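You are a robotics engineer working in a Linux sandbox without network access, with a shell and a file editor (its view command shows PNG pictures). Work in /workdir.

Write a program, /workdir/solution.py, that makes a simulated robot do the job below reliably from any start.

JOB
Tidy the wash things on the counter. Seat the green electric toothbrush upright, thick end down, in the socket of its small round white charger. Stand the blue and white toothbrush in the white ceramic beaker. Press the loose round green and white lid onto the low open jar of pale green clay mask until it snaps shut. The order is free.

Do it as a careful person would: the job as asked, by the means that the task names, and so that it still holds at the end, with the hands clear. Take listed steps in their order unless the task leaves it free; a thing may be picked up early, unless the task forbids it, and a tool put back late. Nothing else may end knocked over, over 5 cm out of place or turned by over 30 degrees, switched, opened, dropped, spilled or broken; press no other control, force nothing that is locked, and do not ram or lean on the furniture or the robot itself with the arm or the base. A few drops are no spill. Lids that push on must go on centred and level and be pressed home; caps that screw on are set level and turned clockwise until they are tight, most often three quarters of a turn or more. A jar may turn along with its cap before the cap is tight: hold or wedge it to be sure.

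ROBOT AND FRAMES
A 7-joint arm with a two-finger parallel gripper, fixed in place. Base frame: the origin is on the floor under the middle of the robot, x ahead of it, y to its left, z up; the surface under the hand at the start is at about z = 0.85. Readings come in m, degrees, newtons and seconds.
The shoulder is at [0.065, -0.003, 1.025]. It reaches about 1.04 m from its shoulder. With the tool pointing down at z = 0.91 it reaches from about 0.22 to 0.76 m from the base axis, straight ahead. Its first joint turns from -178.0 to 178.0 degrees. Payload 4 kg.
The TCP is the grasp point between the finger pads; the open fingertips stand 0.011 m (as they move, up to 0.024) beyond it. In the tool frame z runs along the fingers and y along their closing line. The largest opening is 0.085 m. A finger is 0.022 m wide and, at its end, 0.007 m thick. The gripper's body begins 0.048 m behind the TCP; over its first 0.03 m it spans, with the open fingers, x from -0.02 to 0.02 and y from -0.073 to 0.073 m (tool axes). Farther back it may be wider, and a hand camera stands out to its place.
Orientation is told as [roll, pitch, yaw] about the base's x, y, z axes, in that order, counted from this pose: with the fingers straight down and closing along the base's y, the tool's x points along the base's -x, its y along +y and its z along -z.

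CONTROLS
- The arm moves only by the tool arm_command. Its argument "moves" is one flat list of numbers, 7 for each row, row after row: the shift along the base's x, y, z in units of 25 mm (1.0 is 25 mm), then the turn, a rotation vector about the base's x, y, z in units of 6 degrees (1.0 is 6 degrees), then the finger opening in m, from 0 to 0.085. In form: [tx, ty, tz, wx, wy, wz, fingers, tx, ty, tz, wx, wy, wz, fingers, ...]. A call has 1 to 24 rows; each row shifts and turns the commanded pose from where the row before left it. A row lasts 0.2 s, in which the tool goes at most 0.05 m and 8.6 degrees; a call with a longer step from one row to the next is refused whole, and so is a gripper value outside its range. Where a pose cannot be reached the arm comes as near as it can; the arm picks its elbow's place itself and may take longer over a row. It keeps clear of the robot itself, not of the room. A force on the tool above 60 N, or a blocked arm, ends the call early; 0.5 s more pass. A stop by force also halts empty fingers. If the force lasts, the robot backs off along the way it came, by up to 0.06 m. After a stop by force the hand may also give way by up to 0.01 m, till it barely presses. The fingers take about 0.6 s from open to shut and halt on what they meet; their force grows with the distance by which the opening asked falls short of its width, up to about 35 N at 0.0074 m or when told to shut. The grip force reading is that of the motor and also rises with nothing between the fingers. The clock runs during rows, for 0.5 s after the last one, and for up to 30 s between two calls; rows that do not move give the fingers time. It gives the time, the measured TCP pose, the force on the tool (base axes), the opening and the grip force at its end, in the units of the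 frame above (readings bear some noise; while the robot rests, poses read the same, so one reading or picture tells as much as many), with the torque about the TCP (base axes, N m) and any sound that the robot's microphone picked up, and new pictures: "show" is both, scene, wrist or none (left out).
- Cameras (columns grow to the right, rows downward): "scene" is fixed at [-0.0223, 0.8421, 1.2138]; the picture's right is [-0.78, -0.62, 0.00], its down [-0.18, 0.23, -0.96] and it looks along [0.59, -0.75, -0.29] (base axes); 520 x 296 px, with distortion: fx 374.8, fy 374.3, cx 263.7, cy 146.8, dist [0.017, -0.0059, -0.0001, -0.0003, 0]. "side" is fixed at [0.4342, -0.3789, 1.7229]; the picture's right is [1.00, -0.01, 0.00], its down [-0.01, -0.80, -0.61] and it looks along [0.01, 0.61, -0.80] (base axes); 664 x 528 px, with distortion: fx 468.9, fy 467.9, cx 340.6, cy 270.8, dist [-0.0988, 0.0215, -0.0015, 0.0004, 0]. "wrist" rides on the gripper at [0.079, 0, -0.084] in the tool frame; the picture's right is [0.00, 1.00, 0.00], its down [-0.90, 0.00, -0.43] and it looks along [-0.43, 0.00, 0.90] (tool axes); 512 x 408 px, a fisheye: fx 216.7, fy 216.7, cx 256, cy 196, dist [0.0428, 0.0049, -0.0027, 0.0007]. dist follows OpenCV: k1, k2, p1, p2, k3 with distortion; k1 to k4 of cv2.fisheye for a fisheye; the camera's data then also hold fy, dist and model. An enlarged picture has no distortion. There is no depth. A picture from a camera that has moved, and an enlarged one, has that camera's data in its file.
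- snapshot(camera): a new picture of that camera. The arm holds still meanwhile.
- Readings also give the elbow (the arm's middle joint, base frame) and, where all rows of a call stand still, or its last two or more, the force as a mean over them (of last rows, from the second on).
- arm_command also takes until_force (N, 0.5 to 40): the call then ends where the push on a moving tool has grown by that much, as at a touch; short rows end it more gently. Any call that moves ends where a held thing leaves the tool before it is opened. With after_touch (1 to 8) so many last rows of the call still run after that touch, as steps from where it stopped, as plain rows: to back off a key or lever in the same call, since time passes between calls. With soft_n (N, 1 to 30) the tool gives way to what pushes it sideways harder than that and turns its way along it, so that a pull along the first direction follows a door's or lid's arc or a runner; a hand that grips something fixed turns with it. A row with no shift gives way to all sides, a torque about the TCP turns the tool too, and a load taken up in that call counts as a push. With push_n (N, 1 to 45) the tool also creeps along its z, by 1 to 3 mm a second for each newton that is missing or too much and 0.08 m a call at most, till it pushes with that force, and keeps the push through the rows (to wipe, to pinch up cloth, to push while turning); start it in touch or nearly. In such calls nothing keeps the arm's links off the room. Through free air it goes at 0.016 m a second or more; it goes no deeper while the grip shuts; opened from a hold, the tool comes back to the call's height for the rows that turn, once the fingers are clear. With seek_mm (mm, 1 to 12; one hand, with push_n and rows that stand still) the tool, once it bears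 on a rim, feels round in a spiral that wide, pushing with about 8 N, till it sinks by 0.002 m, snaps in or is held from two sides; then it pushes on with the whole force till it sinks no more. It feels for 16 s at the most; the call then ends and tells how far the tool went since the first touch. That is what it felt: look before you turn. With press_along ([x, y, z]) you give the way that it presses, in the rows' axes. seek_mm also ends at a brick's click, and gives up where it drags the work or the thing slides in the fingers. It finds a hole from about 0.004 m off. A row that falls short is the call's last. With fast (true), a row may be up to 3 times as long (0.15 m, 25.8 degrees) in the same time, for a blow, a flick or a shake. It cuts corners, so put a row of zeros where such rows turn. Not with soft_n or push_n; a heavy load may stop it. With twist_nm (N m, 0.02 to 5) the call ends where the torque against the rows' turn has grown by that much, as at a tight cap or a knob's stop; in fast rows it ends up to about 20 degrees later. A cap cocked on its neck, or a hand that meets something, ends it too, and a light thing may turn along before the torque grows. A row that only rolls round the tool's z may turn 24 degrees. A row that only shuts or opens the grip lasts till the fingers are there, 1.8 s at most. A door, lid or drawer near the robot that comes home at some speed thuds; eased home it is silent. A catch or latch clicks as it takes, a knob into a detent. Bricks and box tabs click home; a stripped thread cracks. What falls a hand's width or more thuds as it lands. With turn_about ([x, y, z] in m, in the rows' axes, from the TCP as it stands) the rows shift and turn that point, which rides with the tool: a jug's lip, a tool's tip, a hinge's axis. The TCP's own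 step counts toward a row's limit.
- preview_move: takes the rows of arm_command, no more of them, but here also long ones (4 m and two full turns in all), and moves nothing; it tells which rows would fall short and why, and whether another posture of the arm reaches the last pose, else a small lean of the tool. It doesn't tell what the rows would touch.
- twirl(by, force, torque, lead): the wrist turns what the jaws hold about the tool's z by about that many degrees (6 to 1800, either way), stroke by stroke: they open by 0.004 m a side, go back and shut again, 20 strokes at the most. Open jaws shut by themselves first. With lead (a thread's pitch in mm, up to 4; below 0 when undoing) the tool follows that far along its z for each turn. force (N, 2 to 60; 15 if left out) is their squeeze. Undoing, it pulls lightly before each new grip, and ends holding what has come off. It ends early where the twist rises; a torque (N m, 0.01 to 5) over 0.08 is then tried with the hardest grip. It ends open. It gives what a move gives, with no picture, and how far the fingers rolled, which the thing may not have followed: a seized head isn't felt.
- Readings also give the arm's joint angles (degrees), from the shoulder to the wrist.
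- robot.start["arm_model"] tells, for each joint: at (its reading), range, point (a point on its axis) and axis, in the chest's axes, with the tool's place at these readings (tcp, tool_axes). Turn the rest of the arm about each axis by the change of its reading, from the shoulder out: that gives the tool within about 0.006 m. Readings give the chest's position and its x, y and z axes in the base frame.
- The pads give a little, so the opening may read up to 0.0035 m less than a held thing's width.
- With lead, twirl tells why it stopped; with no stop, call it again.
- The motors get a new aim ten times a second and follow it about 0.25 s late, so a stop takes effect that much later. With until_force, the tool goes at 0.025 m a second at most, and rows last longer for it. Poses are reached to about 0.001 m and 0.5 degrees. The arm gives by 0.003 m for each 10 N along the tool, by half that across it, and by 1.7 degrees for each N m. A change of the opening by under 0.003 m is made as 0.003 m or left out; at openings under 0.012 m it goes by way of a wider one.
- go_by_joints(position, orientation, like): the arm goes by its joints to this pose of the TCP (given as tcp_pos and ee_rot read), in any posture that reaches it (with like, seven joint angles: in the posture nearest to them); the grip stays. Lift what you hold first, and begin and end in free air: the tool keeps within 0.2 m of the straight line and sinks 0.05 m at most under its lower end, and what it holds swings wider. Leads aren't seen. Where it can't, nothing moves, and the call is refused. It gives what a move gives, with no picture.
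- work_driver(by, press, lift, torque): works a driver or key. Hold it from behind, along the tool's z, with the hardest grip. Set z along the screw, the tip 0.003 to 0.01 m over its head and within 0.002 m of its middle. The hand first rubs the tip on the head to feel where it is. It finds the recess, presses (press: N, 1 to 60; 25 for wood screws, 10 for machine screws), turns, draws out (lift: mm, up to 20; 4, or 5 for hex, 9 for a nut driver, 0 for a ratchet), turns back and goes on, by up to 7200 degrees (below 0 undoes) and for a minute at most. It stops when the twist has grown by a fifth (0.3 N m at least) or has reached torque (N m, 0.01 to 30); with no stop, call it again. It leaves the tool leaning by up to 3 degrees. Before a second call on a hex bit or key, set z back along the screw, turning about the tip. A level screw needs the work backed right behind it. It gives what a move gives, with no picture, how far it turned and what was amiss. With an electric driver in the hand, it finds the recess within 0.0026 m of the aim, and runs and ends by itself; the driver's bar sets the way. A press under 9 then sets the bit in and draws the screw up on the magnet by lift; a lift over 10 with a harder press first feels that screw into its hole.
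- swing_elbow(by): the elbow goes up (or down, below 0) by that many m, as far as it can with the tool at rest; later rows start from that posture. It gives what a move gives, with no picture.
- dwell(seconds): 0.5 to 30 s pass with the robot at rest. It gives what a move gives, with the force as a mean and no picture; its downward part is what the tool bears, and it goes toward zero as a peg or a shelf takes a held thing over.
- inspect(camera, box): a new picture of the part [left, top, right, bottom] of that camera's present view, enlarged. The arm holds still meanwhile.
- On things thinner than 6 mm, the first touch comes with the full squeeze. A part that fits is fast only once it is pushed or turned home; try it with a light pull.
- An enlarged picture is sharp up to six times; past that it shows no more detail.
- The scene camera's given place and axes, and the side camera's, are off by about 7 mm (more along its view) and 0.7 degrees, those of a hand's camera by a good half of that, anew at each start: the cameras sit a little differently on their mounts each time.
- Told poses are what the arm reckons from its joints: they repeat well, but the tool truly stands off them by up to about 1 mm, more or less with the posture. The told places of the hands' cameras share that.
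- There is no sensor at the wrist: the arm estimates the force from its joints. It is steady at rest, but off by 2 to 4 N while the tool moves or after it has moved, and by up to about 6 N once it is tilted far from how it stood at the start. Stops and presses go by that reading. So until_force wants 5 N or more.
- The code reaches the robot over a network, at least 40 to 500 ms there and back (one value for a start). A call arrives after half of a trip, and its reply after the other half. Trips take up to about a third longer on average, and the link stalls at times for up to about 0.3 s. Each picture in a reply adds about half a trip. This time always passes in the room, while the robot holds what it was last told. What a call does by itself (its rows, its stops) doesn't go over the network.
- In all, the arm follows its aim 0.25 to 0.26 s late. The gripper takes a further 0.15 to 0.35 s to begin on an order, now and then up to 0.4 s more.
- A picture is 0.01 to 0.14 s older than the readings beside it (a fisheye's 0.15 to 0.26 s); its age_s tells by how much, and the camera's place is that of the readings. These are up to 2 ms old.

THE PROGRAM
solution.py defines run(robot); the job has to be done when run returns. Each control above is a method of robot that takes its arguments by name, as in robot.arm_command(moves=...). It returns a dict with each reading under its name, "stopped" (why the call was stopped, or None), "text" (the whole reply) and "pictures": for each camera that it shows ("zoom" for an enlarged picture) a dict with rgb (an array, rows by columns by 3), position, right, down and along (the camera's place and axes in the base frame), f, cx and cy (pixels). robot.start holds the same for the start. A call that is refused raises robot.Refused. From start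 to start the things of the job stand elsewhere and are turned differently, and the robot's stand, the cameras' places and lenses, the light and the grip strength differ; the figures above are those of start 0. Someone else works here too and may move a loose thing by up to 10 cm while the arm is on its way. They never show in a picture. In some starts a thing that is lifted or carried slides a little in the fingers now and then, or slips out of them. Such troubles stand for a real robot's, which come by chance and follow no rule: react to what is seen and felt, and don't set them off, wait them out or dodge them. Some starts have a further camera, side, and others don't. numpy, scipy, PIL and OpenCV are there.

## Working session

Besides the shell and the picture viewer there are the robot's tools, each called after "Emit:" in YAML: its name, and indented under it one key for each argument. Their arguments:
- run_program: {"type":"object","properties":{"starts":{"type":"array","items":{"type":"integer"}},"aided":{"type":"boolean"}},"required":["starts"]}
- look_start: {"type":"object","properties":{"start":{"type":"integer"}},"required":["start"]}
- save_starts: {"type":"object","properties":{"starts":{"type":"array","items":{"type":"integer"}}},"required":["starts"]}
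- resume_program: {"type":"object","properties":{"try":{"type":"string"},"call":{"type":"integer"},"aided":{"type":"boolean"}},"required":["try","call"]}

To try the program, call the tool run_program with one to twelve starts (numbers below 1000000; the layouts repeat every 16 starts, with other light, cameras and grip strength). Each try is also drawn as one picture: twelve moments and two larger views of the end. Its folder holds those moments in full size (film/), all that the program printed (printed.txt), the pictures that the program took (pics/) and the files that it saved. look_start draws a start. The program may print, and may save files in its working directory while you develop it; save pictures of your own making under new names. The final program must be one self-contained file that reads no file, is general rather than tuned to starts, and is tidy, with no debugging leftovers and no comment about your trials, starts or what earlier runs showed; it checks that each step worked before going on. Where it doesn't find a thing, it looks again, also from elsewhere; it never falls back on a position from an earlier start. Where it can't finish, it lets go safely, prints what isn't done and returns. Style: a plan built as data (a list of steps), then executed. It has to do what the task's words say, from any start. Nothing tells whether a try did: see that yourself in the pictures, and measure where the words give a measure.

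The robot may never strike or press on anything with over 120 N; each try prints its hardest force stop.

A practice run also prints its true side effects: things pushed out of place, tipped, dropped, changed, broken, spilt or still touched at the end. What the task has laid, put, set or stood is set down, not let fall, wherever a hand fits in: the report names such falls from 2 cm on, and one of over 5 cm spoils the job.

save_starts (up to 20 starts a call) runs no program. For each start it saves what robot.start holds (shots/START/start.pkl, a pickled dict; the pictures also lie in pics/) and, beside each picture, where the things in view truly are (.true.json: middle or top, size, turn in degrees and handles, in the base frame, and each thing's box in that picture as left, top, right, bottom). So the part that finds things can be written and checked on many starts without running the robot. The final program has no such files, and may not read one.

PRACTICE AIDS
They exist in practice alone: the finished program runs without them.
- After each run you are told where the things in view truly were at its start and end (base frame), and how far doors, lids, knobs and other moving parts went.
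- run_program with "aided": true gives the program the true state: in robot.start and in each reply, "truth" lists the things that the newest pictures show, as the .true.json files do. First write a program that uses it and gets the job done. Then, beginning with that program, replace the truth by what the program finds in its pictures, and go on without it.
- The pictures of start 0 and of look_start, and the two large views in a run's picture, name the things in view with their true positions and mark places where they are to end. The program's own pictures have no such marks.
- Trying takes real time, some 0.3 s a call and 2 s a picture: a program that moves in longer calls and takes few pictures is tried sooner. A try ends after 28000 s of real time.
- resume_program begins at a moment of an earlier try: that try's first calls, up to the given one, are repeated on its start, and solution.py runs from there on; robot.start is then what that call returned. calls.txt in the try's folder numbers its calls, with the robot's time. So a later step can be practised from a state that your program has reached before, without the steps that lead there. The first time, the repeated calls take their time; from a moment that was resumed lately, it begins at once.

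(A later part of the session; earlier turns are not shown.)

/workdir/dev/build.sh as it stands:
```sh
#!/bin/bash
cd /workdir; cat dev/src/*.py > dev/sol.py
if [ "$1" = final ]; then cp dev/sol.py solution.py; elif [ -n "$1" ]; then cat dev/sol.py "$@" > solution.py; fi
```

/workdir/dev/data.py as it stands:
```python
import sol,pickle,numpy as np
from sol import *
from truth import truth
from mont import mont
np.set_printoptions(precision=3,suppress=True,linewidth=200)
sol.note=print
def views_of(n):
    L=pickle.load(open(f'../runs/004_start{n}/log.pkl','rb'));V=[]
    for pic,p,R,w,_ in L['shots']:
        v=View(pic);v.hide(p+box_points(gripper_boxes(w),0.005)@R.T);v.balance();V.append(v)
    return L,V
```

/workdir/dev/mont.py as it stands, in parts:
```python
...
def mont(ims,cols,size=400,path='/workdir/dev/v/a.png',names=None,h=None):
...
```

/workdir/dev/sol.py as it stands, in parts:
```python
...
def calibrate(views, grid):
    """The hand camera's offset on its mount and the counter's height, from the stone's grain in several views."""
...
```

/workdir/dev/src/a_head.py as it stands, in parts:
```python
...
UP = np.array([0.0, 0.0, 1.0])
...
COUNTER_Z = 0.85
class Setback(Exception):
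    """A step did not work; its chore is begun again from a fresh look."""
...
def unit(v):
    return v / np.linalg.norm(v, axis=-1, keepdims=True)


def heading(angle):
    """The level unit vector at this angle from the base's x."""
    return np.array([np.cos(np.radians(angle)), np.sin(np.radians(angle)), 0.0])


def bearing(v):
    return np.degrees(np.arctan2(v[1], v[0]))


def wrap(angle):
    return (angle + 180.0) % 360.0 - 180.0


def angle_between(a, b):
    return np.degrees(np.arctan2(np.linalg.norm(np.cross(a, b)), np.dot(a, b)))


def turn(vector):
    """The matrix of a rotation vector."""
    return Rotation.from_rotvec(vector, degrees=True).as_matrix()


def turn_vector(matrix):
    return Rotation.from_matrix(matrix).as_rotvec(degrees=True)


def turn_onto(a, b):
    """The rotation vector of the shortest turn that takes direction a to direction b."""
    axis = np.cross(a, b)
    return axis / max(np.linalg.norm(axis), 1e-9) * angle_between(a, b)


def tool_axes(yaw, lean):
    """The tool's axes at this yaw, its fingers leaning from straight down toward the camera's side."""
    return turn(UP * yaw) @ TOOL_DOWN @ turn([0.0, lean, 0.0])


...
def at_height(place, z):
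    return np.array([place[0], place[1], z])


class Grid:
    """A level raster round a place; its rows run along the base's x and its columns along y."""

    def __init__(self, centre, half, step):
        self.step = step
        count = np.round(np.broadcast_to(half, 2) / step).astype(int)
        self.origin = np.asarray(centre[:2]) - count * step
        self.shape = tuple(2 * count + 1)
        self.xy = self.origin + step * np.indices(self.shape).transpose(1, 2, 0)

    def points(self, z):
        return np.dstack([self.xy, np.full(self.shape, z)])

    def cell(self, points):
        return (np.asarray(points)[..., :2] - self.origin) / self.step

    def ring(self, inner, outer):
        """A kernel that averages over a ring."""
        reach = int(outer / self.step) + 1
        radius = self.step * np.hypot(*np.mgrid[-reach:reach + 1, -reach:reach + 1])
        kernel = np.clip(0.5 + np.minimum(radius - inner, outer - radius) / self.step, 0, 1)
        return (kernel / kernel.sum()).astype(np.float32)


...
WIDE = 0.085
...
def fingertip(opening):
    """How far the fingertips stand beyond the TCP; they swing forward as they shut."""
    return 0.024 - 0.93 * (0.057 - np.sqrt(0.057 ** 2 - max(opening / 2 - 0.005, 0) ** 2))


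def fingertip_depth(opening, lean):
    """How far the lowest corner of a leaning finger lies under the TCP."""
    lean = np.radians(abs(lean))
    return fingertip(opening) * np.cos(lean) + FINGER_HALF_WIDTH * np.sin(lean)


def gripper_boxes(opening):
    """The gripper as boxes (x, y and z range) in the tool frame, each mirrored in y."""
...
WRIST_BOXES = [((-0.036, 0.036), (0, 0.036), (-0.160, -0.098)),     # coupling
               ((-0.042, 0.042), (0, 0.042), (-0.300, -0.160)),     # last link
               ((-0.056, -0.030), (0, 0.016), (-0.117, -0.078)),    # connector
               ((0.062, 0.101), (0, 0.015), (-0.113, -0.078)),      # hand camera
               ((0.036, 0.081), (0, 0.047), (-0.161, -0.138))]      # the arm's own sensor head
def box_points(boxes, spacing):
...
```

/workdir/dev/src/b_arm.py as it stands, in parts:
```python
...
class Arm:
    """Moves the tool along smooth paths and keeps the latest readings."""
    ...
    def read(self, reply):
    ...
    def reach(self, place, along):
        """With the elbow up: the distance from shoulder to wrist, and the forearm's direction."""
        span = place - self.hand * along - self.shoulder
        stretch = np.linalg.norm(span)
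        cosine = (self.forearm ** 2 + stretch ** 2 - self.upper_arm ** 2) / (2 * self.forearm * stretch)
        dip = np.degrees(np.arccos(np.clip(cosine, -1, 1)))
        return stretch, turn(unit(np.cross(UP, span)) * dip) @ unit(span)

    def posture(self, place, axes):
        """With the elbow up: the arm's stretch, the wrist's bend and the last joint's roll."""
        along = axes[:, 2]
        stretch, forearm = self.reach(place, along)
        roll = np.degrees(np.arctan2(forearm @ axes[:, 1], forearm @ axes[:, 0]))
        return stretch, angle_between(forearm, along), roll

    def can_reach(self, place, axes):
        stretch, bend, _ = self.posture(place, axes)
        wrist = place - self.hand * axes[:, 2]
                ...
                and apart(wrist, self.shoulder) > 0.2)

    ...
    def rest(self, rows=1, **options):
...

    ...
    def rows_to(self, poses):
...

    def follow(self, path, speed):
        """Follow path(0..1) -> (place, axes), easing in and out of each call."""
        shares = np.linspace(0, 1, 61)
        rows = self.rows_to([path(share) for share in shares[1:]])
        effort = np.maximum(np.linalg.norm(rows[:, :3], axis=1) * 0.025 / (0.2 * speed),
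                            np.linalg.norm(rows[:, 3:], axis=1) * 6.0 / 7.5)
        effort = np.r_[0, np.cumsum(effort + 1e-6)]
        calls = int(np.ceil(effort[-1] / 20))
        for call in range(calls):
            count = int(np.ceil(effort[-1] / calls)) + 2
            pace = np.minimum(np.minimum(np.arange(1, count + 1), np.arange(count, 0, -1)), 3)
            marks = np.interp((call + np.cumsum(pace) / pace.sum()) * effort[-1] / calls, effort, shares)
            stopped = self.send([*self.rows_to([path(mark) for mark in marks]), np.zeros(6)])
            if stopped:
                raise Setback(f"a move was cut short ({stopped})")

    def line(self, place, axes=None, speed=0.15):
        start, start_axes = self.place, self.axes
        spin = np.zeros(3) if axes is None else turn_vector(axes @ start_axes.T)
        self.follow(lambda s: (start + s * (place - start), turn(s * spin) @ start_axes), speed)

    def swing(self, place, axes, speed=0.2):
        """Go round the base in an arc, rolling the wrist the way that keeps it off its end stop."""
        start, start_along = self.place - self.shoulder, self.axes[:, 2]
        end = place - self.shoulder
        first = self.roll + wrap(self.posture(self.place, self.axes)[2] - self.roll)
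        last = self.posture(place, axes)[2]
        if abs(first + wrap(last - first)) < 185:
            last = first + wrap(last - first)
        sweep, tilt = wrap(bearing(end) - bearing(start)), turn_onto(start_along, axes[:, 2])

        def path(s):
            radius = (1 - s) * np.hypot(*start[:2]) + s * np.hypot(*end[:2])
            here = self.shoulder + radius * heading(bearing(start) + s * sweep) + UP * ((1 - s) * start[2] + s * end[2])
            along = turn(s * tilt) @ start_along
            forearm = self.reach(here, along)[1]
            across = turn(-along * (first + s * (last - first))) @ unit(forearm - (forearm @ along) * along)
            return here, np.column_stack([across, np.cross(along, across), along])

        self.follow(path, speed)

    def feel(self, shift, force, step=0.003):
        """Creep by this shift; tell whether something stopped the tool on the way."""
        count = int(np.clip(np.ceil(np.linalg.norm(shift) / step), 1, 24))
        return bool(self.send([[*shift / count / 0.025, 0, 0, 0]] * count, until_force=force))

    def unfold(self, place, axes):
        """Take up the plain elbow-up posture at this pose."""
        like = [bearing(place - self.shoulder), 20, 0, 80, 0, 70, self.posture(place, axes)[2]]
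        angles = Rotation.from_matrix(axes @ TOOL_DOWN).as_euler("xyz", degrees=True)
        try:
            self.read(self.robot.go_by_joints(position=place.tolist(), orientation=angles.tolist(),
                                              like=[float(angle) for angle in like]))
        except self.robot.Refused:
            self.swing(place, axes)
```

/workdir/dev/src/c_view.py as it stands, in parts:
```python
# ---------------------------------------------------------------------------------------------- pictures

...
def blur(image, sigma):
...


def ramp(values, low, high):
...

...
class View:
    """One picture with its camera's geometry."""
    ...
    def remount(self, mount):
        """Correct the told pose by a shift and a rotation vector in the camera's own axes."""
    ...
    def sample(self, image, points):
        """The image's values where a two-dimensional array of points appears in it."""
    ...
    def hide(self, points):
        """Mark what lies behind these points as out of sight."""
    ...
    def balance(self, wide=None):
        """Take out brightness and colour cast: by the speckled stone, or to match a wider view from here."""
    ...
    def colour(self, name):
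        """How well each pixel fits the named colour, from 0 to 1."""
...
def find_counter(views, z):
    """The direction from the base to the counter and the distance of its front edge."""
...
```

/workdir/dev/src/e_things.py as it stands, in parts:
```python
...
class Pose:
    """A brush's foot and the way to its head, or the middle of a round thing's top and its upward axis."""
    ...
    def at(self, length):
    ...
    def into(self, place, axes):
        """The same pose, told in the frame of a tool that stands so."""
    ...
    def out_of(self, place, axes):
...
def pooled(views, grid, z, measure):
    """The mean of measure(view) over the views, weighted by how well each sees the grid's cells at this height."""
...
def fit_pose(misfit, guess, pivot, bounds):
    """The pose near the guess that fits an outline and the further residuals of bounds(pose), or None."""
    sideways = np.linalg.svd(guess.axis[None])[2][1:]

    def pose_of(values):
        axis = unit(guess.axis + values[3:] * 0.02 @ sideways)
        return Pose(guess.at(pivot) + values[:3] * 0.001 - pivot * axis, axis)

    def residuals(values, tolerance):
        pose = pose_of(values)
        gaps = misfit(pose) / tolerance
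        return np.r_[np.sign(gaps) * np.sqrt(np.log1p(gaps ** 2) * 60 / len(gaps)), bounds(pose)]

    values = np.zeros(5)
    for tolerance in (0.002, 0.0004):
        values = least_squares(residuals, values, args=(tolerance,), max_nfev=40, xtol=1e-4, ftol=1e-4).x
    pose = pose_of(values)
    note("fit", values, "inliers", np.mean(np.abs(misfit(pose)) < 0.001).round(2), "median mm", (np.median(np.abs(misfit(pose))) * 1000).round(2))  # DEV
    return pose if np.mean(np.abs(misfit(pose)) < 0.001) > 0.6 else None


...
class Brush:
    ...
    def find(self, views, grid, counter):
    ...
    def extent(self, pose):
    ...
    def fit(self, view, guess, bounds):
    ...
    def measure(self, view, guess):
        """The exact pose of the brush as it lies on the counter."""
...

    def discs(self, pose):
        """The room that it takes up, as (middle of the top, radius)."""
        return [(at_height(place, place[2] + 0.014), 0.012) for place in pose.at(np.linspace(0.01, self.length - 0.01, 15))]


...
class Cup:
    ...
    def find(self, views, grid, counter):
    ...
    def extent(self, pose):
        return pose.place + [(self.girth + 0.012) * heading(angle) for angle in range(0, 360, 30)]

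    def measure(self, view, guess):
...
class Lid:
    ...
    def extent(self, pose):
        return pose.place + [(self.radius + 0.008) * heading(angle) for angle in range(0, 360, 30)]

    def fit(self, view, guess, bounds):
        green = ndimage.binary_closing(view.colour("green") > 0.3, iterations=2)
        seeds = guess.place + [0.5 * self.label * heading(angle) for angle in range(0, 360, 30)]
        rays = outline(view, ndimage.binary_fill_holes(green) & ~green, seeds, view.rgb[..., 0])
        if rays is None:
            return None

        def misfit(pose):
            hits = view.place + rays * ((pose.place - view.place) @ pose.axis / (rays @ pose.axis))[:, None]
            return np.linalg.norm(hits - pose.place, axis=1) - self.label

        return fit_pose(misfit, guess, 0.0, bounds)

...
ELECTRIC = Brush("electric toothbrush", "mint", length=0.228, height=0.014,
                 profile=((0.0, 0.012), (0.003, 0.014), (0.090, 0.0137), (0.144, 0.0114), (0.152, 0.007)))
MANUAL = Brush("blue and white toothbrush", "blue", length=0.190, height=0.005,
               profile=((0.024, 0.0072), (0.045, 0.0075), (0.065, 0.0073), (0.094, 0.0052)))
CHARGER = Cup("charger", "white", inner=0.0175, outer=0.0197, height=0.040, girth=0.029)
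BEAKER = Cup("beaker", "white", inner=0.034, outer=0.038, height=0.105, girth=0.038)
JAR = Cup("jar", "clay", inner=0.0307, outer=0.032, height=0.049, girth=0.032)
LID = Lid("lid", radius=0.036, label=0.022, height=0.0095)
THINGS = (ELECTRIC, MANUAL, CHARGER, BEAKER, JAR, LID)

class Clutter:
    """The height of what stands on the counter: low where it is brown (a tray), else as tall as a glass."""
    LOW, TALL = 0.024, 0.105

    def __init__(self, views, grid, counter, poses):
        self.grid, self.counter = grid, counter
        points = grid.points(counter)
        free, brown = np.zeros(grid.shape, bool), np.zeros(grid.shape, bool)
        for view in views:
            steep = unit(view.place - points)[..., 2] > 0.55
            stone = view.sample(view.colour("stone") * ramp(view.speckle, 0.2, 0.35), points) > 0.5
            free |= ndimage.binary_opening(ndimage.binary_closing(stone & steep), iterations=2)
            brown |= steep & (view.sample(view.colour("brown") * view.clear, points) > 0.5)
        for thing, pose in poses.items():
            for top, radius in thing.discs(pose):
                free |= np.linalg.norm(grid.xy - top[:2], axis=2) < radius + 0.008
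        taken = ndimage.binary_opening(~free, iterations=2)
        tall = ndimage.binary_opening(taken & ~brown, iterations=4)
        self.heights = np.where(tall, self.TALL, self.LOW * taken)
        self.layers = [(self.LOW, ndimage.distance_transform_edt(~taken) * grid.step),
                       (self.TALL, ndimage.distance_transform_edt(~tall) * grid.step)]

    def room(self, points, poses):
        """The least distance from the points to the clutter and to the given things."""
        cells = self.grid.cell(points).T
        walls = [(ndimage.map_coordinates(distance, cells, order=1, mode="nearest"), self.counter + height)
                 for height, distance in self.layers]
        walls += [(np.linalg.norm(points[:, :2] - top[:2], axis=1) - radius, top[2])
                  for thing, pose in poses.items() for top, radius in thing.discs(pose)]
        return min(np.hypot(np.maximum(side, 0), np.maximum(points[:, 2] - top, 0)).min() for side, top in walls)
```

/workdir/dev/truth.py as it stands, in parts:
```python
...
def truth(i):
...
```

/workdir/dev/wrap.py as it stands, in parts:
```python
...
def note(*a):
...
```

View /workdir/dev/v/a.png

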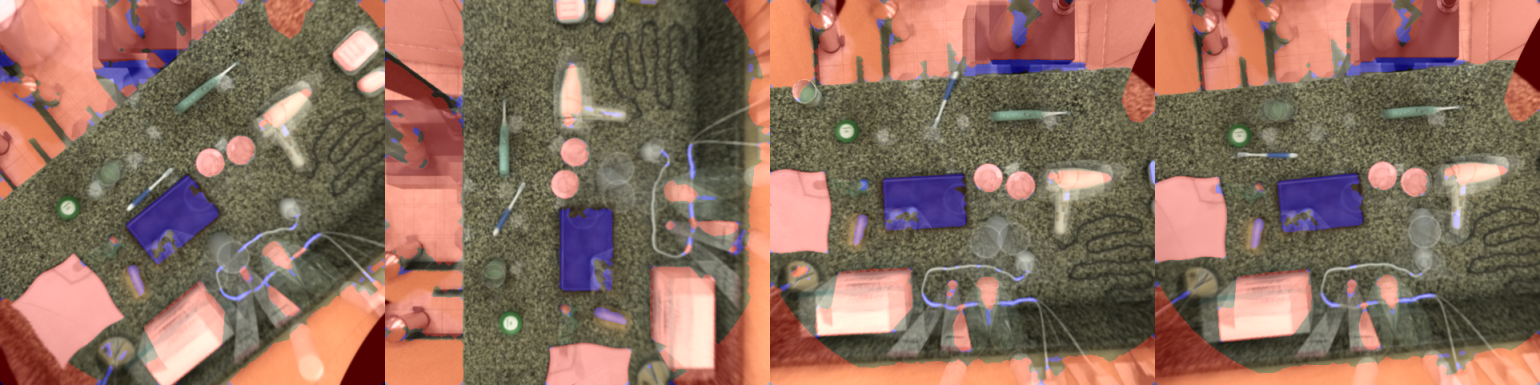

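```bash
cd /workdir/dev; python3 - <<'EOF'
s=open('src/e_things.py').read()
a=s.index('class Clutter:');b=s.index('    def room(self')
s=s[:a]+'''class Clutter:
    """What else stands on the counter: low where it is brown (a tray), otherwise as tall as a glass."""
    LOW, TALL = 0.024, 0.100

    def __init__(self, views, grid, counter, on_counter, poses):
        def covered(height, hides):
            points = grid.points(counter + height)
            share = pooled(views, grid, counter + height, lambda view: view.sample(hides(view), points))
            return ndimage.binary_opening((blur(share, 1.0) > 0.6) & others, iterations=3)

        def not_stone(view):
            return 1 - view.colour("stone") * ramp(view.speckle, 0.15, 0.3)

        others = on_counter.copy()
        for thing, pose in poses.items():
            for top, radius in thing.discs(pose):
                others &= np.linalg.norm(grid.xy - top[:2], axis=2) > radius + 0.008
        # Glass is all but invisible, so whatever has a pale foot counts as tall.
        tall = (covered(0.045, lambda view: not_stone(view) * (1 - view.colour("brown")))
                | covered(0.0, lambda view: view.colour("white")))
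        low = covered(0.01, not_stone)
        self.grid, self.counter = grid, counter
        self.layers = [(height, ndimage.distance_transform_edt(~taken) * grid.step)
                       for height, taken in ((self.LOW, low), (self.TALL, tall))]

'''+s[b:]
s=s.replace('''    def discs(self, pose):
        """The room that it takes up''','''    def body(self, pose):
        lengths = np.linspace(0, self.length, 40)
        radii = np.interp(lengths, *np.transpose(self.profile))
        return np.concatenate([circle(pose.at(length), pose.axis, radius, 12) for length, radius in zip(lengths, radii)])

    def discs(self, pose):
        """The room that it takes up''')
s=s.replace("pose.place + [(self.girth + 0.012) * heading(angle) for angle in range(0, 360, 30)]","circle(pose.place, pose.axis, self.girth + 0.012, 12)")
s=s.replace("pose.place + [(self.radius + 0.008) * heading(angle) for angle in range(0, 360, 30)]","circle(pose.place, pose.axis, self.radius + 0.015, 12)")
s=s.replace("guess.place + [0.5 * self.label * heading(angle) for angle in range(0, 360, 30)]","circle(guess.place, guess.axis, self.label / 2, 12)")
s=s.replace('''    def discs(self, pose):
        return [(pose.place, self.radius)]''','''    def body(self, pose):
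        return np.concatenate([circle(pose.at(-depth), pose.axis, radius, 36)
                               for depth in (0, self.height) for radius in np.linspace(0, self.radius, 7)])

    def discs(self, pose):
        return [(pose.place, self.radius)]''')
s=s.replace("sideways = np.linalg.svd(guess.axis[None])[2][1:]","sideways = across_axis(guess.axis)")
open('src/e_things.py','w').write(s)
s=open('src/a_head.py').read()
s=s.replace('''class Grid:''','''def across_axis(axis):
    """Two unit vectors square to the axis and to each other."""
    return np.linalg.svd(axis[None])[2][1:]


def circle(centre, axis, radius, count):
    angles = np.linspace(0, 2 * np.pi, count, endpoint=False)
    return centre + radius * np.column_stack([np.cos(angles), np.sin(angles)]) @ across_axis(axis)


class Grid:''')
open('src/a_head.py','w').write(s)
s=open('src/b_arm.py').read()
a=s.index('    def swing(self');b=s.index('    def feel(self')
s=s[:a]+'''    def arc(self, place, axes, arch=0.0):
        """A path round the base that arches up and inward, and rolls the wrist the way that misses its end stop."""
        start, end, start_along = self.place - self.shoulder, place - self.shoulder, self.axes[:, 2]
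        first = self.roll + wrap(self.posture(self.place, self.axes)[2] - self.roll)
        last = self.posture(place, axes)[2]
        if abs(first + wrap(last - first)) < 185 or abs(wrap(last - first)) < 10:
            last = first + wrap(last - first)
        sweep, tilt = wrap(bearing(end) - bearing(start)), turn_onto(start_along, axes[:, 2])

        def path(s):
            bulge = 4 * s * (1 - s) * arch
            radius = (1 - s) * np.hypot(*start[:2]) + s * np.hypot(*end[:2])
            radius -= bulge * ramp(radius, 0.5, 0.7)
            here = self.shoulder + radius * heading(bearing(start) + s * sweep)
            here[2] += (1 - s) * start[2] + s * end[2] + bulge
            along = turn(s * tilt) @ start_along
            forearm = self.reach(here, along)[1]
            across = turn(-along * (first + s * (last - first))) @ unit(forearm - (forearm @ along) * along)
            return here, np.column_stack([across, np.cross(along, across), along])

        return path

    def would_pass(self, poses):
        """Ask the robot whether it gets through these poses, clear of itself."""
        moves = [float(value) for row in self.rows_to(poses) for value in (*row, self.opening)]
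        try:
            return "would fall short" not in self.robot.preview_move(moves=moves)["text"]
        except self.robot.Refused:
            return False

'''+s[b:]
s=s.replace("            self.swing(place, axes)\n","            self.follow(self.arc(place, axes))\n")
s=s.replace("def follow(self, path, speed):","def follow(self, path, speed=0.2):")
s=s.replace('''                raise Setback(f"a move was cut short ({stopped})")
''','''                raise Setback(f"a move was cut short ({stopped})")
        place, axes = path(1.0)
        if np.linalg.norm(place - self.place) > 0.006 or np.linalg.norm(turn_vector(axes @ self.axes.T)) > 3:
            raise Setback("the arm did not get where it was sent")
''')
open('src/b_arm.py','w').write(s)
EOF
cat > src/f_job.py <<'EOF'
# ------------------------------------------------------------------------------------- seeing and moving

# Viewpoints: depth behind the counter's edge, way to the left along it, height over it, gaze to the left, lean.
TOURS = ([(0.10, -0.10, 0.27, 75, 15), (0.16, 0.00, 0.27, 10, 25), (0.34, -0.05, 0.29, 5, 35),
          (0.34, -0.30, 0.29, 10, 35), (0.14, -0.50, 0.25, -60, 20), (0.14, -0.40, 0.25, 60, 10),
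          (0.14, -0.20, 0.25, -90, 15)],
         [(0.22, -0.15, 0.31, -40, 20), (0.20, -0.42, 0.31, -110, 10), (0.28, -0.45, 0.31, -10, 30),
          (0.42, -0.18, 0.32, -10, 35), (0.36, 0.10, 0.32, 10, 30), (0.18, 0.15, 0.31, 60, 15)])
LIKENESS = 0.45         # the least score at which a thing counts as seen
ELBOW_ROOM = 0.025      # clearance beyond which more is no better


class Job:
    """The arm, and what is known of the counter and of the thing in the hand."""

    def __init__(self, robot):
        self.robot, self.arm = robot, Arm(robot)
        self.mount, self.counter = None, COUNTER_Z
        self.clutter = None
        self.poses = {}             # where things were last seen
        self.settled = set()        # things whose chore is done
        self.held = None            # the thing in the hand,
        self.in_hand = None         # its pose in the tool frame,
        self.taken_from = None      # and where it lay
        pictures = robot.start["pictures"]
        views = {camera: View(pictures[camera]) for camera in ("wrist", "scene")}
        views["wrist"].hide(self.fingers())
        self.inward, self.edge = find_counter(views.values(), self.counter)

    def fingers(self):
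        return self.arm.place + box_points(gripper_boxes(self.arm.width), 0.005) @ self.arm.axes.T

    def on_counter(self, depth, left, height):
        return (heading(self.inward) * (self.edge + depth) + heading(self.inward + 90) * left
                + UP * (self.counter + height))

    def develop(self, picture, wide=None):
        view = View(picture)
        if self.mount is not None:
            view.remount(self.mount)
        view.hide(self.fingers())
        view.balance(wide)
        return view

    def photo(self):
        return self.develop(self.robot.snapshot(camera="wrist")["pictures"]["wrist"])

    def close_up(self, wide, points):
        """An enlarged picture of the part of the wide view that holds the points."""
        size = np.array(wide.clear.shape[::-1])
        pixels = wide.pixels(points)
        low = np.clip(pixels.min(axis=0), [56, 0], size - [96, 40])
        high = np.clip(pixels.max(axis=0), low + 40, size - [56, 0])
        reply = self.robot.inspect(camera="wrist", box=[int(value) for value in (*low, *high)])
        return self.develop(reply["pictures"]["zoom"], wide)

    def survey(self, tour):
        """Look over the counter, and note the things and the clutter on it."""
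        views = []
        for depth, left, height, gaze, lean in tour:
            pose = self.on_counter(depth, left, height), tool_axes(self.inward + gaze + 180, lean)
            try:
                if self.clutter:
                    self.travel([[pose]])
                elif views:
                    self.arm.follow(self.arm.arc(*pose))
                else:
                    self.arm.unfold(*pose)
            except Setback as setback:
                print(f"Looking from short of a viewpoint: {setback}")
            self.arm.rest()
            views.append(self.photo())
        middle = self.on_counter(0.33, np.mean([viewpoint[1] for viewpoint in tour]), 0)
        if self.mount is None:
            self.mount, self.counter = calibrate(views, Grid(middle, 0.5, 0.0015))
            self.inward, self.edge = find_counter(views, self.counter)
        grid = Grid(middle, 0.65, 0.0025)
        for thing in THINGS:
            if thing not in self.settled:
                score, pose = thing.find(views, grid, self.counter)
                note("survey", thing.name, round(float(score), 2), pose)  # DEV
                self.poses.pop(thing, None)
                if score > LIKENESS:
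                    self.poses[thing] = pose
        inside = grid.points(0) @ heading(self.inward) > self.edge + 0.06
        self.clutter = Clutter(views, grid, self.counter, inside, self.poses)

    def sight(self, thing):
        """Measure the thing anew from here; return how far it is from where it was last seen."""
        last = self.poses.pop(thing)
        wide = self.photo()
        score, rough = thing.find([wide], Grid(thing.extent(last).mean(axis=0), 0.22, 0.002), self.counter)
        note("sight", thing.name, round(float(score), 2), rough)  # DEV
        if score < LIKENESS:
            raise Setback(f"the {thing.name} is not where it was")
        shift = np.abs(thing.extent(rough) - thing.extent(last)).max()
        pose = rough if shift > 0.02 else thing.measure(self.close_up(wide, thing.extent(rough)), rough)
        note("measured", thing.name, pose)  # DEV
        if pose is None:
            raise Setback(f"the {thing.name} cannot be made out from close by")
        self.poses[thing] = pose
        return shift

    def check_hold(self):
        """Measure how the held thing sits in the fingers."""
        thing, tool = self.held, (self.arm.place, self.arm.axes)
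        if self.arm.width < 0.0015:
            raise Setback(f"the {thing.name} has slipped out")
        last, pads = self.in_hand, UP * (fingertip(self.arm.width) - 0.008)

        def bounds(pose):
            """The pads keep it square between them; it can only slide or pivot."""
            now = pose.into(*tool)
            strayed = np.cross(pads - now.place, now.axis) - np.cross(pads - last.place, last.axis)
            return np.r_[now.axis[1] / 0.03, strayed / thing.play, (now.axis - last.axis) / 0.5]

        guess = last.out_of(*tool)
        pose = thing.fit(self.close_up(self.photo(), thing.extent(guess)), guess, bounds)
        if pose is None:
            raise Setback(f"the {thing.name} does not sit right in the fingers")
        self.in_hand = pose.into(*tool)
        note("held", thing.name, self.in_hand, "middle", pose.at(getattr(thing, "length", -0.0095) / 2), pose.axis)  # DEV

    def room(self, poses, opening=None, but=()):
        """The least clearance of the hand, and of what it holds, over these tool poses."""
        points = box_points(gripper_boxes(opening or self.arm.width) + WRIST_BOXES, 0.012)
        if self.held:
            points = np.r_[points, self.held.body(self.in_hand)]
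        things = {thing: pose for thing, pose in self.poses.items() if thing not in but}
        return min(self.clutter.room(place + points @ axes.T, things) for place, axes in poses)

    def travel(self, approaches):
        """Go to the first pose of the first approach (a list of tool poses) that the arm gets through."""
        arm, shares = self.arm, np.linspace(0, 1, 19)[1:]
        for approach in approaches:
            enough = 0.8 * min(self.room([(arm.place, arm.axes), approach[0]]), 0.035)
            paths = [arm.arc(*approach[0], arch) for arch in (0.0, 0.03, 0.06, 0.10, 0.15)]
            path = max(paths, key=lambda path: min(self.room(map(path, shares)), enough))
            if arm.would_pass([*map(path, shares), *approach[1:]]):
                note("travel arch", paths.index(path), "room", self.room(map(path, shares)), enough)  # DEV
                arm.follow(path)
                return approach
        raise Setback("the arm finds no way there")

    def ranked(self, options, opening=None, but=()):
        """The approaches within reach, best first by clearance; an option is (approach, its drawback in metres)."""
        rated = [(min(self.room(approach, opening, but), ELBOW_ROOM) - drawback, approach)
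                 for approach, drawback in options if all(self.arm.can_reach(*pose) for pose in approach)]
        note("ranked", np.sort([r for r, _ in rated])[::-1][:6])  # DEV
        return [approach for _, approach in sorted(rated, key=lambda entry: -entry[0])]

    def above(self, place, axes, height):
        """The tool pose so much higher, drawn in toward the base as far as the arm's reach needs."""
        inward = -heading(bearing(place - self.arm.shoulder))
        places = [place + UP * height + inward * pull for pull in np.arange(0, 0.1, 0.005)]
        return next((higher for higher in places if self.arm.can_reach(higher, axes)), places[0]), axes

    def holding_at(self, pose, axes=None):
        """The tool pose, turned least from these axes, that gives the held thing this pose."""
        axes = self.arm.axes if axes is None else axes
        axes = turn(turn_onto(axes @ self.in_hand.axis, pose.axis)) @ axes
        return pose.place - axes @ self.in_hand.place, axes

    def held_pose(self):
        return self.in_hand.out_of(self.arm.place, self.arm.axes)

    def let_go(self, gap):
        self.poses[self.held] = self.held_pose()
        self.held = None
        self.arm.grip(min(self.arm.width + gap, WIDE))

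    def recover(self):
        """Get the hand clear and empty; what it still holds is laid back on the counter."""
        arm = self.arm
        arm.rest()
        if self.held and arm.width < 0.0015:
            self.held = None
        rise = np.clip(self.counter + (0.25 if self.held else 0.17) - arm.place[2], 0, 0.12)
        arm.line(*self.above(arm.place, arm.axes, rise))
        if self.held:
            lay, axes = self.taken_from
            place, axes = self.holding_at(lay, axes)
            self.travel([[self.above(place, axes, 0.10)]])
            arm.line(place + UP * 0.03, axes)
            arm.feel(-UP * 0.03, 6)
            self.let_go(0.02)
            arm.line(*self.above(arm.place, arm.axes, 0.12))
        arm.grip(WIDE)


EOF
cat > src/g_steps.py <<'EOF'
# --------------------------------------------------------------------------------------------- the steps

SOCKET_DEPTH, BEAKER_DEPTH = 0.027, 0.098
LID_SHUT_HEIGHT = 0.053


@dataclass(frozen=True)
class BrushGrip:
    """The hand leans over the brush's head, so that it still points downward once the brush is upright."""
    lengths: tuple      # where the pads may close, best first
    leans: tuple        # best first
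    width: float
    opening: float
    gap: float          # between fingertips and counter

    def choices(self):
        return [((length, lean), 0.004 * self.lengths.index(length) + 0.002 * self.leans.index(lean))
                for length in self.lengths for lean in self.leans]

    def tool_pose(self, job, pose, choice):
        length, lean = choice
        height = job.counter + self.gap + fingertip_depth(self.width, lean)
        place = at_height(pose.at(length + 0.014 * np.sin(np.radians(lean))), height)
        return place, tool_axes(bearing(pose.axis), lean)


@dataclass(frozen=True)
class LidGrip:
    """The pads close on the lid's rim; the hand leans outward only where the arm would not reach otherwise."""
    width: float
    opening: float
    gap: float

    def choices(self):
        return ([((yaw, 0), abs(yaw - 180) * 2e-5) for yaw in range(30, 331, 15)]
                + [((yaw, lean), 0.0008 * lean) for yaw in range(135, 226, 15) for lean in (10, 20, 30)])

    def tool_pose(self, job, pose, choice):
        yaw, lean = choice
        axes = tool_axes(bearing(pose.place) + yaw, lean)
        place = at_height(pose.place - 0.008 * axes[:, 2], job.counter + self.gap + fingertip_depth(self.width, lean))
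        return place, axes


GRIPS = {ELECTRIC: BrushGrip(lengths=(0.115, 0.100), leans=(45, 38, 30, 22), width=0.027, opening=0.050, gap=0.002),
         MANUAL: BrushGrip(lengths=(0.128, 0.115), leans=(25, 20, 15, 8), width=0.006, opening=0.030, gap=0.001),
         LID: LidGrip(width=0.072, opening=WIDE, gap=0.0015)}


def locate(job, *things):
    """Survey the counter, again and from elsewhere if need be, till all these things are known."""
    for tour in TOURS:
        if any(thing not in job.poses for thing in things):
            job.survey(tour)
    for thing in things:
        if thing not in job.poses:
            raise Setback(f"the {thing.name} is nowhere to be seen")


def pick_up(job, thing):
    arm, grip = job.arm, GRIPS[thing]
    options, choices = [], {}
    for choice, drawback in grip.choices():
        pose = grip.tool_pose(job, job.poses[thing], choice)
        approach = [job.above(*pose, 0.10), job.above(*pose, 0.035), pose]
        options.append((approach, drawback))
        choices[id(approach)] = choice
    choice = choices[id(job.travel(job.ranked(options, grip.opening, but=[thing])))]
    note("choice", choice)  # DEV
    arm.opening = grip.opening
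    for height in (0.035, 0.02):
        if job.sight(thing) > 0.02:
            raise Setback(f"the {thing.name} lies elsewhere now")
        place, axes = grip.tool_pose(job, job.poses[thing], choice)
        arm.line(*job.above(place, axes, height))
    if arm.feel(place - arm.place, 6):
        if arm.place[2] > place[2] + 0.003:
            raise Setback(f"the fingers met something on their way round the {thing.name}")
        arm.line(arm.place + UP * 0.001)
    arm.grip(0.0)
    if abs(arm.width - grip.width) > 0.0045:
        arm.grip(grip.opening)
        raise Setback(f"the fingers did not close on the {thing.name}")
    lay = job.poses.pop(thing)
    job.held, job.in_hand, job.taken_from = thing, lay.into(arm.place, arm.axes), (lay, arm.axes)
    note("grasped", job.in_hand)  # DEV
    arm.line(*job.above(arm.place, arm.axes, 0.07), speed=0.1)
    job.check_hold()


def bring_over(job, cup, options):
    """Carry the held thing to a lookout by the cup, following the cup if it turns out to stand elsewhere."""
    for _ in range(4):
        approach = job.travel(job.ranked(options(job.poses[cup].place), but=[cup]))
        if job.sight(cup) < 0.02:
            return approach
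    raise Setback(f"the {cup.name} does not stay in one place")


def upright_axes(job, yaw, lean):
    """The axis of the held brush, leaning away from the hand, and the tool's axes that go with it."""
    axis = turn(heading(yaw + 90) * lean) @ UP
    return axis, job.holding_at(Pose(np.zeros(3), axis), tool_axes(yaw, -45))[1]


def reach_drawback(job, yaw, pose):
    """Reaching in squarely from the counter's front, with little rolling of the wrist, is best."""
    return 6e-5 * abs(wrap(yaw - job.inward)) + 1e-5 * abs(job.arm.posture(*pose)[2] - job.arm.roll)


def reach_yaws(place):
    """Straight outward the wrist is at its end stop, so the hand comes in from one side or the other."""
    return [bearing(place) + side * angle for side in (1, -1) for angle in (20, 30, 40, 50, 60)]


def carry_to_charger(job):
    def options(rim):
        for yaw in reach_yaws(rim):
            axis, axes = upright_axes(job, yaw, 0)
            approach = [job.holding_at(Pose(rim + UP * height, axis), axes) for height in (0.085, -SOCKET_DEPTH)]
            yield approach, reach_drawback(job, yaw, approach[0])

    bring_over(job, CHARGER, options)


def seat_in_charger(job):
    arm = job.arm
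    for nudge in (0.0, 0.0, 0.003, -0.003):
        for height in (0.035, 0.008):
            job.check_hold()
            aim = job.poses[CHARGER].place + nudge * heading(bearing(arm.axes[:, 2]))
            arm.line(*job.holding_at(Pose(aim + UP * height, UP)), speed=0.08)
            if height > 0.02 and job.sight(CHARGER) > 0.02:
                carry_to_charger(job)
        arm.feel(-UP * (0.008 + SOCKET_DEPTH + 0.012), 7)
        note("seated at", job.held_pose())  # DEV
        if job.held_pose().place[2] < aim[2] - SOCKET_DEPTH + 0.008:
            job.let_go(0.025)
            return
        arm.line(arm.place + UP * (aim[2] + 0.03 - job.held_pose().place[2]), speed=0.08)
    raise Setback("the electric toothbrush does not go into the socket")


BRUSH_LEAN = 20


def beaker_path(job, rim, yaw):
    """Tool poses that bring the brush's foot over the beaker, half way down, and on to the near side of its floor."""
    axis, axes = upright_axes(job, yaw, BRUSH_LEAN)
    half_way = rim - UP * BEAKER_DEPTH / 2
    feet = (rim + UP * 0.025, half_way, half_way - axis / axis[2] * (BEAKER_DEPTH / 2 - 0.003))
    return [job.holding_at(Pose(foot, axis), axes) for foot in feet]


def carry_to_beaker(job):
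    def options(rim):
        for yaw in reach_yaws(rim):
            path = beaker_path(job, rim, yaw)
            lookout = path[0][0] - 0.06 * heading(yaw) + UP * 0.01, path[0][1]
            yield [lookout, *path], reach_drawback(job, yaw, lookout)

    bring_over(job, BEAKER, options)


def stand_in_beaker(job):
    arm = job.arm
    job.check_hold()
    over, half_way, down = beaker_path(job, job.poses[BEAKER].place, bearing(arm.axes[:, 2]))
    arm.line(*over, speed=0.08)
    if arm.feel(half_way[0] - arm.place, 6):
        raise Setback("the toothbrush met something on its way into the beaker")
    arm.feel(down[0] - arm.place, 6)
    if arm.place[2] > down[0][2] + 0.02:
        raise Setback("the toothbrush does not reach the beaker's floor")
    job.let_go(0.025)


def draw_back(job):
    """Take the open fingers off a standing brush, along their own length."""
    arm = job.arm
    arm.line(arm.place - 0.07 * arm.axes[:, 2], speed=0.08)
    arm.opening = WIDE
    arm.line(arm.place - 0.03 * arm.axes[:, 2] + UP * 0.06)


def check_charger(job):
    rim = job.poses[CHARGER].place
    seated = Pose(rim - UP * SOCKET_DEPTH, UP)
    view = job.close_up(job.photo(), ELECTRIC.extent(seated))
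    pose = ELECTRIC.fit(view, seated, lambda pose: (pose.place - seated.place)[:2] / 0.002)
    note("standing", pose)  # DEV
    if pose is None or np.linalg.norm(pose.place - seated.place) > 0.012 or angle_between(pose.axis, UP) > 15:
        del job.poses[ELECTRIC]
        raise Setback("the electric toothbrush is not seen upright in the charger")
    job.settled |= {ELECTRIC, CHARGER}


def check_beaker(job):
    rim = job.poses[BEAKER].place
    grid = Grid(rim, BEAKER.inner, 0.001)
    view = job.photo()
    blue = view.sample(view.colour("blue"), grid.points(rim[2])) > 0.5
    area = blue[np.linalg.norm(grid.xy - rim[:2], axis=2) < BEAKER.inner].sum() * grid.step ** 2
    note("blue area mm2", area * 1e6)  # DEV
    if area < 0.008 ** 2:
        del job.poses[MANUAL]
        raise Setback("the toothbrush is not seen in the beaker")
    job.settled |= {MANUAL, BEAKER}


def carry_to_jar(job):
    def options(rim):
        for yaw in range(30, 331, 15):
            on_top = job.holding_at(Pose(rim + UP * LID.height, UP), tool_axes(bearing(rim) + yaw, 0))
            place, axes = on_top
            lookout = job.above(place - 0.05 * heading(bearing(axes[:, 0])), axes, 0.04)
            yield [lookout, job.above(place, axes, 0.01), on_top], 3e-5 * abs(yaw - 180 - job.arm.roll)

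    bring_over(job, JAR, options)


def set_lid_on(job):
    arm = job.arm
    rim = job.poses[JAR].place
    for height in (0.015, 0.005):
        job.check_hold()
        arm.line(*job.holding_at(Pose(rim + UP * (LID.height + height), UP)), speed=0.08)
    if not arm.feel(-UP * 0.018, 6, step=0.0015):
        raise Setback("the lid did not meet the jar")
    note("lid on at", job.held_pose())  # DEV
    job.let_go(0.02)
    arm.line(*job.above(arm.place, arm.axes, 0.035), speed=0.08)


def lid_on_jar(job):
    """The lid's pose as it lies on the jar."""
    guess = job.poses.pop(LID)
    pose = LID.fit(job.close_up(job.photo(), LID.extent(guess)), guess, lambda pose: pose.axis[:2] / 0.3)
    note("lid on jar", pose, job.poses[JAR].place)  # DEV
    if pose is None or pose.place[2] < job.counter + JAR.height:
        raise Setback("the lid is not seen on the jar")
    job.poses[LID] = pose
    return pose


def press_lid(job):
    arm = job.arm
    top = lid_on_jar(job).place
    arm.grip(0.0)
    arm.line(top + UP * 0.004 - fingertip(0) * arm.axes[:, 2], speed=0.08)
    arm.feel(-UP * 0.012, 6, step=0.0015)
    for force in (20, 32, 45):
        arm.rest(8, push_n=force)
        if any("snap" in sound for sound in arm.sounds):
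            break
    arm.line(arm.place + UP * 0.02, speed=0.08)


def check_lid(job):
    job.arm.opening = WIDE
    job.arm.line(*job.above(job.arm.place, job.arm.axes, 0.02))
    lid_on_jar(job)
    job.settled |= {LID, JAR}


# ---------------------------------------------------------------------------------------------- the plan

PLAN = [
    ("press the lid onto the jar", [
        (locate, LID, JAR), (pick_up, LID), (carry_to_jar,), (set_lid_on,), (press_lid,), (check_lid,)]),
    ("seat the electric toothbrush in its charger", [
        (locate, ELECTRIC, CHARGER), (pick_up, ELECTRIC), (carry_to_charger,), (seat_in_charger,), (draw_back,),
        (check_charger,)]),
    ("stand the toothbrush in the beaker", [
        (locate, MANUAL, BEAKER), (pick_up, MANUAL), (carry_to_beaker,), (stand_in_beaker,), (draw_back,),
        (check_beaker,)]),
]
ATTEMPTS = 3


def do_chore(job, chore, steps):
    for _ in range(ATTEMPTS):
        try:
            for step, *arguments in steps:
                note("STEP", step.__name__)  # DEV
                step(job, *arguments)
            return True
        except Setback as setback:
            print(f"Could not {chore} yet: {setback}.")
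            note("SETBACK", setback)  # DEV
            job.recover()
    return False


def run(robot):
    job = Job(robot)
    undone = [chore for chore, steps in PLAN if not do_chore(job, chore, steps)]
    print("Not done: " + "; ".join(undone) if undone else "All done.")
EOF
./build.sh dev/wrap.py; cat > t2.py <<'EOF'
from data import *
ims=[]
for n in (20,21,23,27):
    L,V=views_of(n);T=truth(n)
    c=heading(L['inward'])*(L['edge']+0.36)+heading(L['inward']+90)*-0.25
    G=Grid(c,0.5,0.0025);z=0.85
    a,e=find_counter(V,z);print(wrap(a-T['a']),T['ebrush']@T['u']-e)
    poses={th:th.find(V,G,z)[1] for th in THINGS}
    C=Clutter(V,G,z,G.points(0)@heading(a)>e+0.06,poses)
    mos=np.dstack([pooled(V,G,z,lambda v:v.sample(v.rgb[...,k].copy(),G.points(z))) for k in range(3)])
    t=C.layers[1][1]==0;mos[...,0]+=100*t;mos[...,2]+=100*((C.layers[0][1]==0)&~t);ims.append(mos)
mont(ims,4,385)
EOF
python3 t2.py
```

```text
1.0 0.13686307764694428
0.0 0.13899999999999993
3.0 0.1599460004467859
2.0 0.15016117771722162
```

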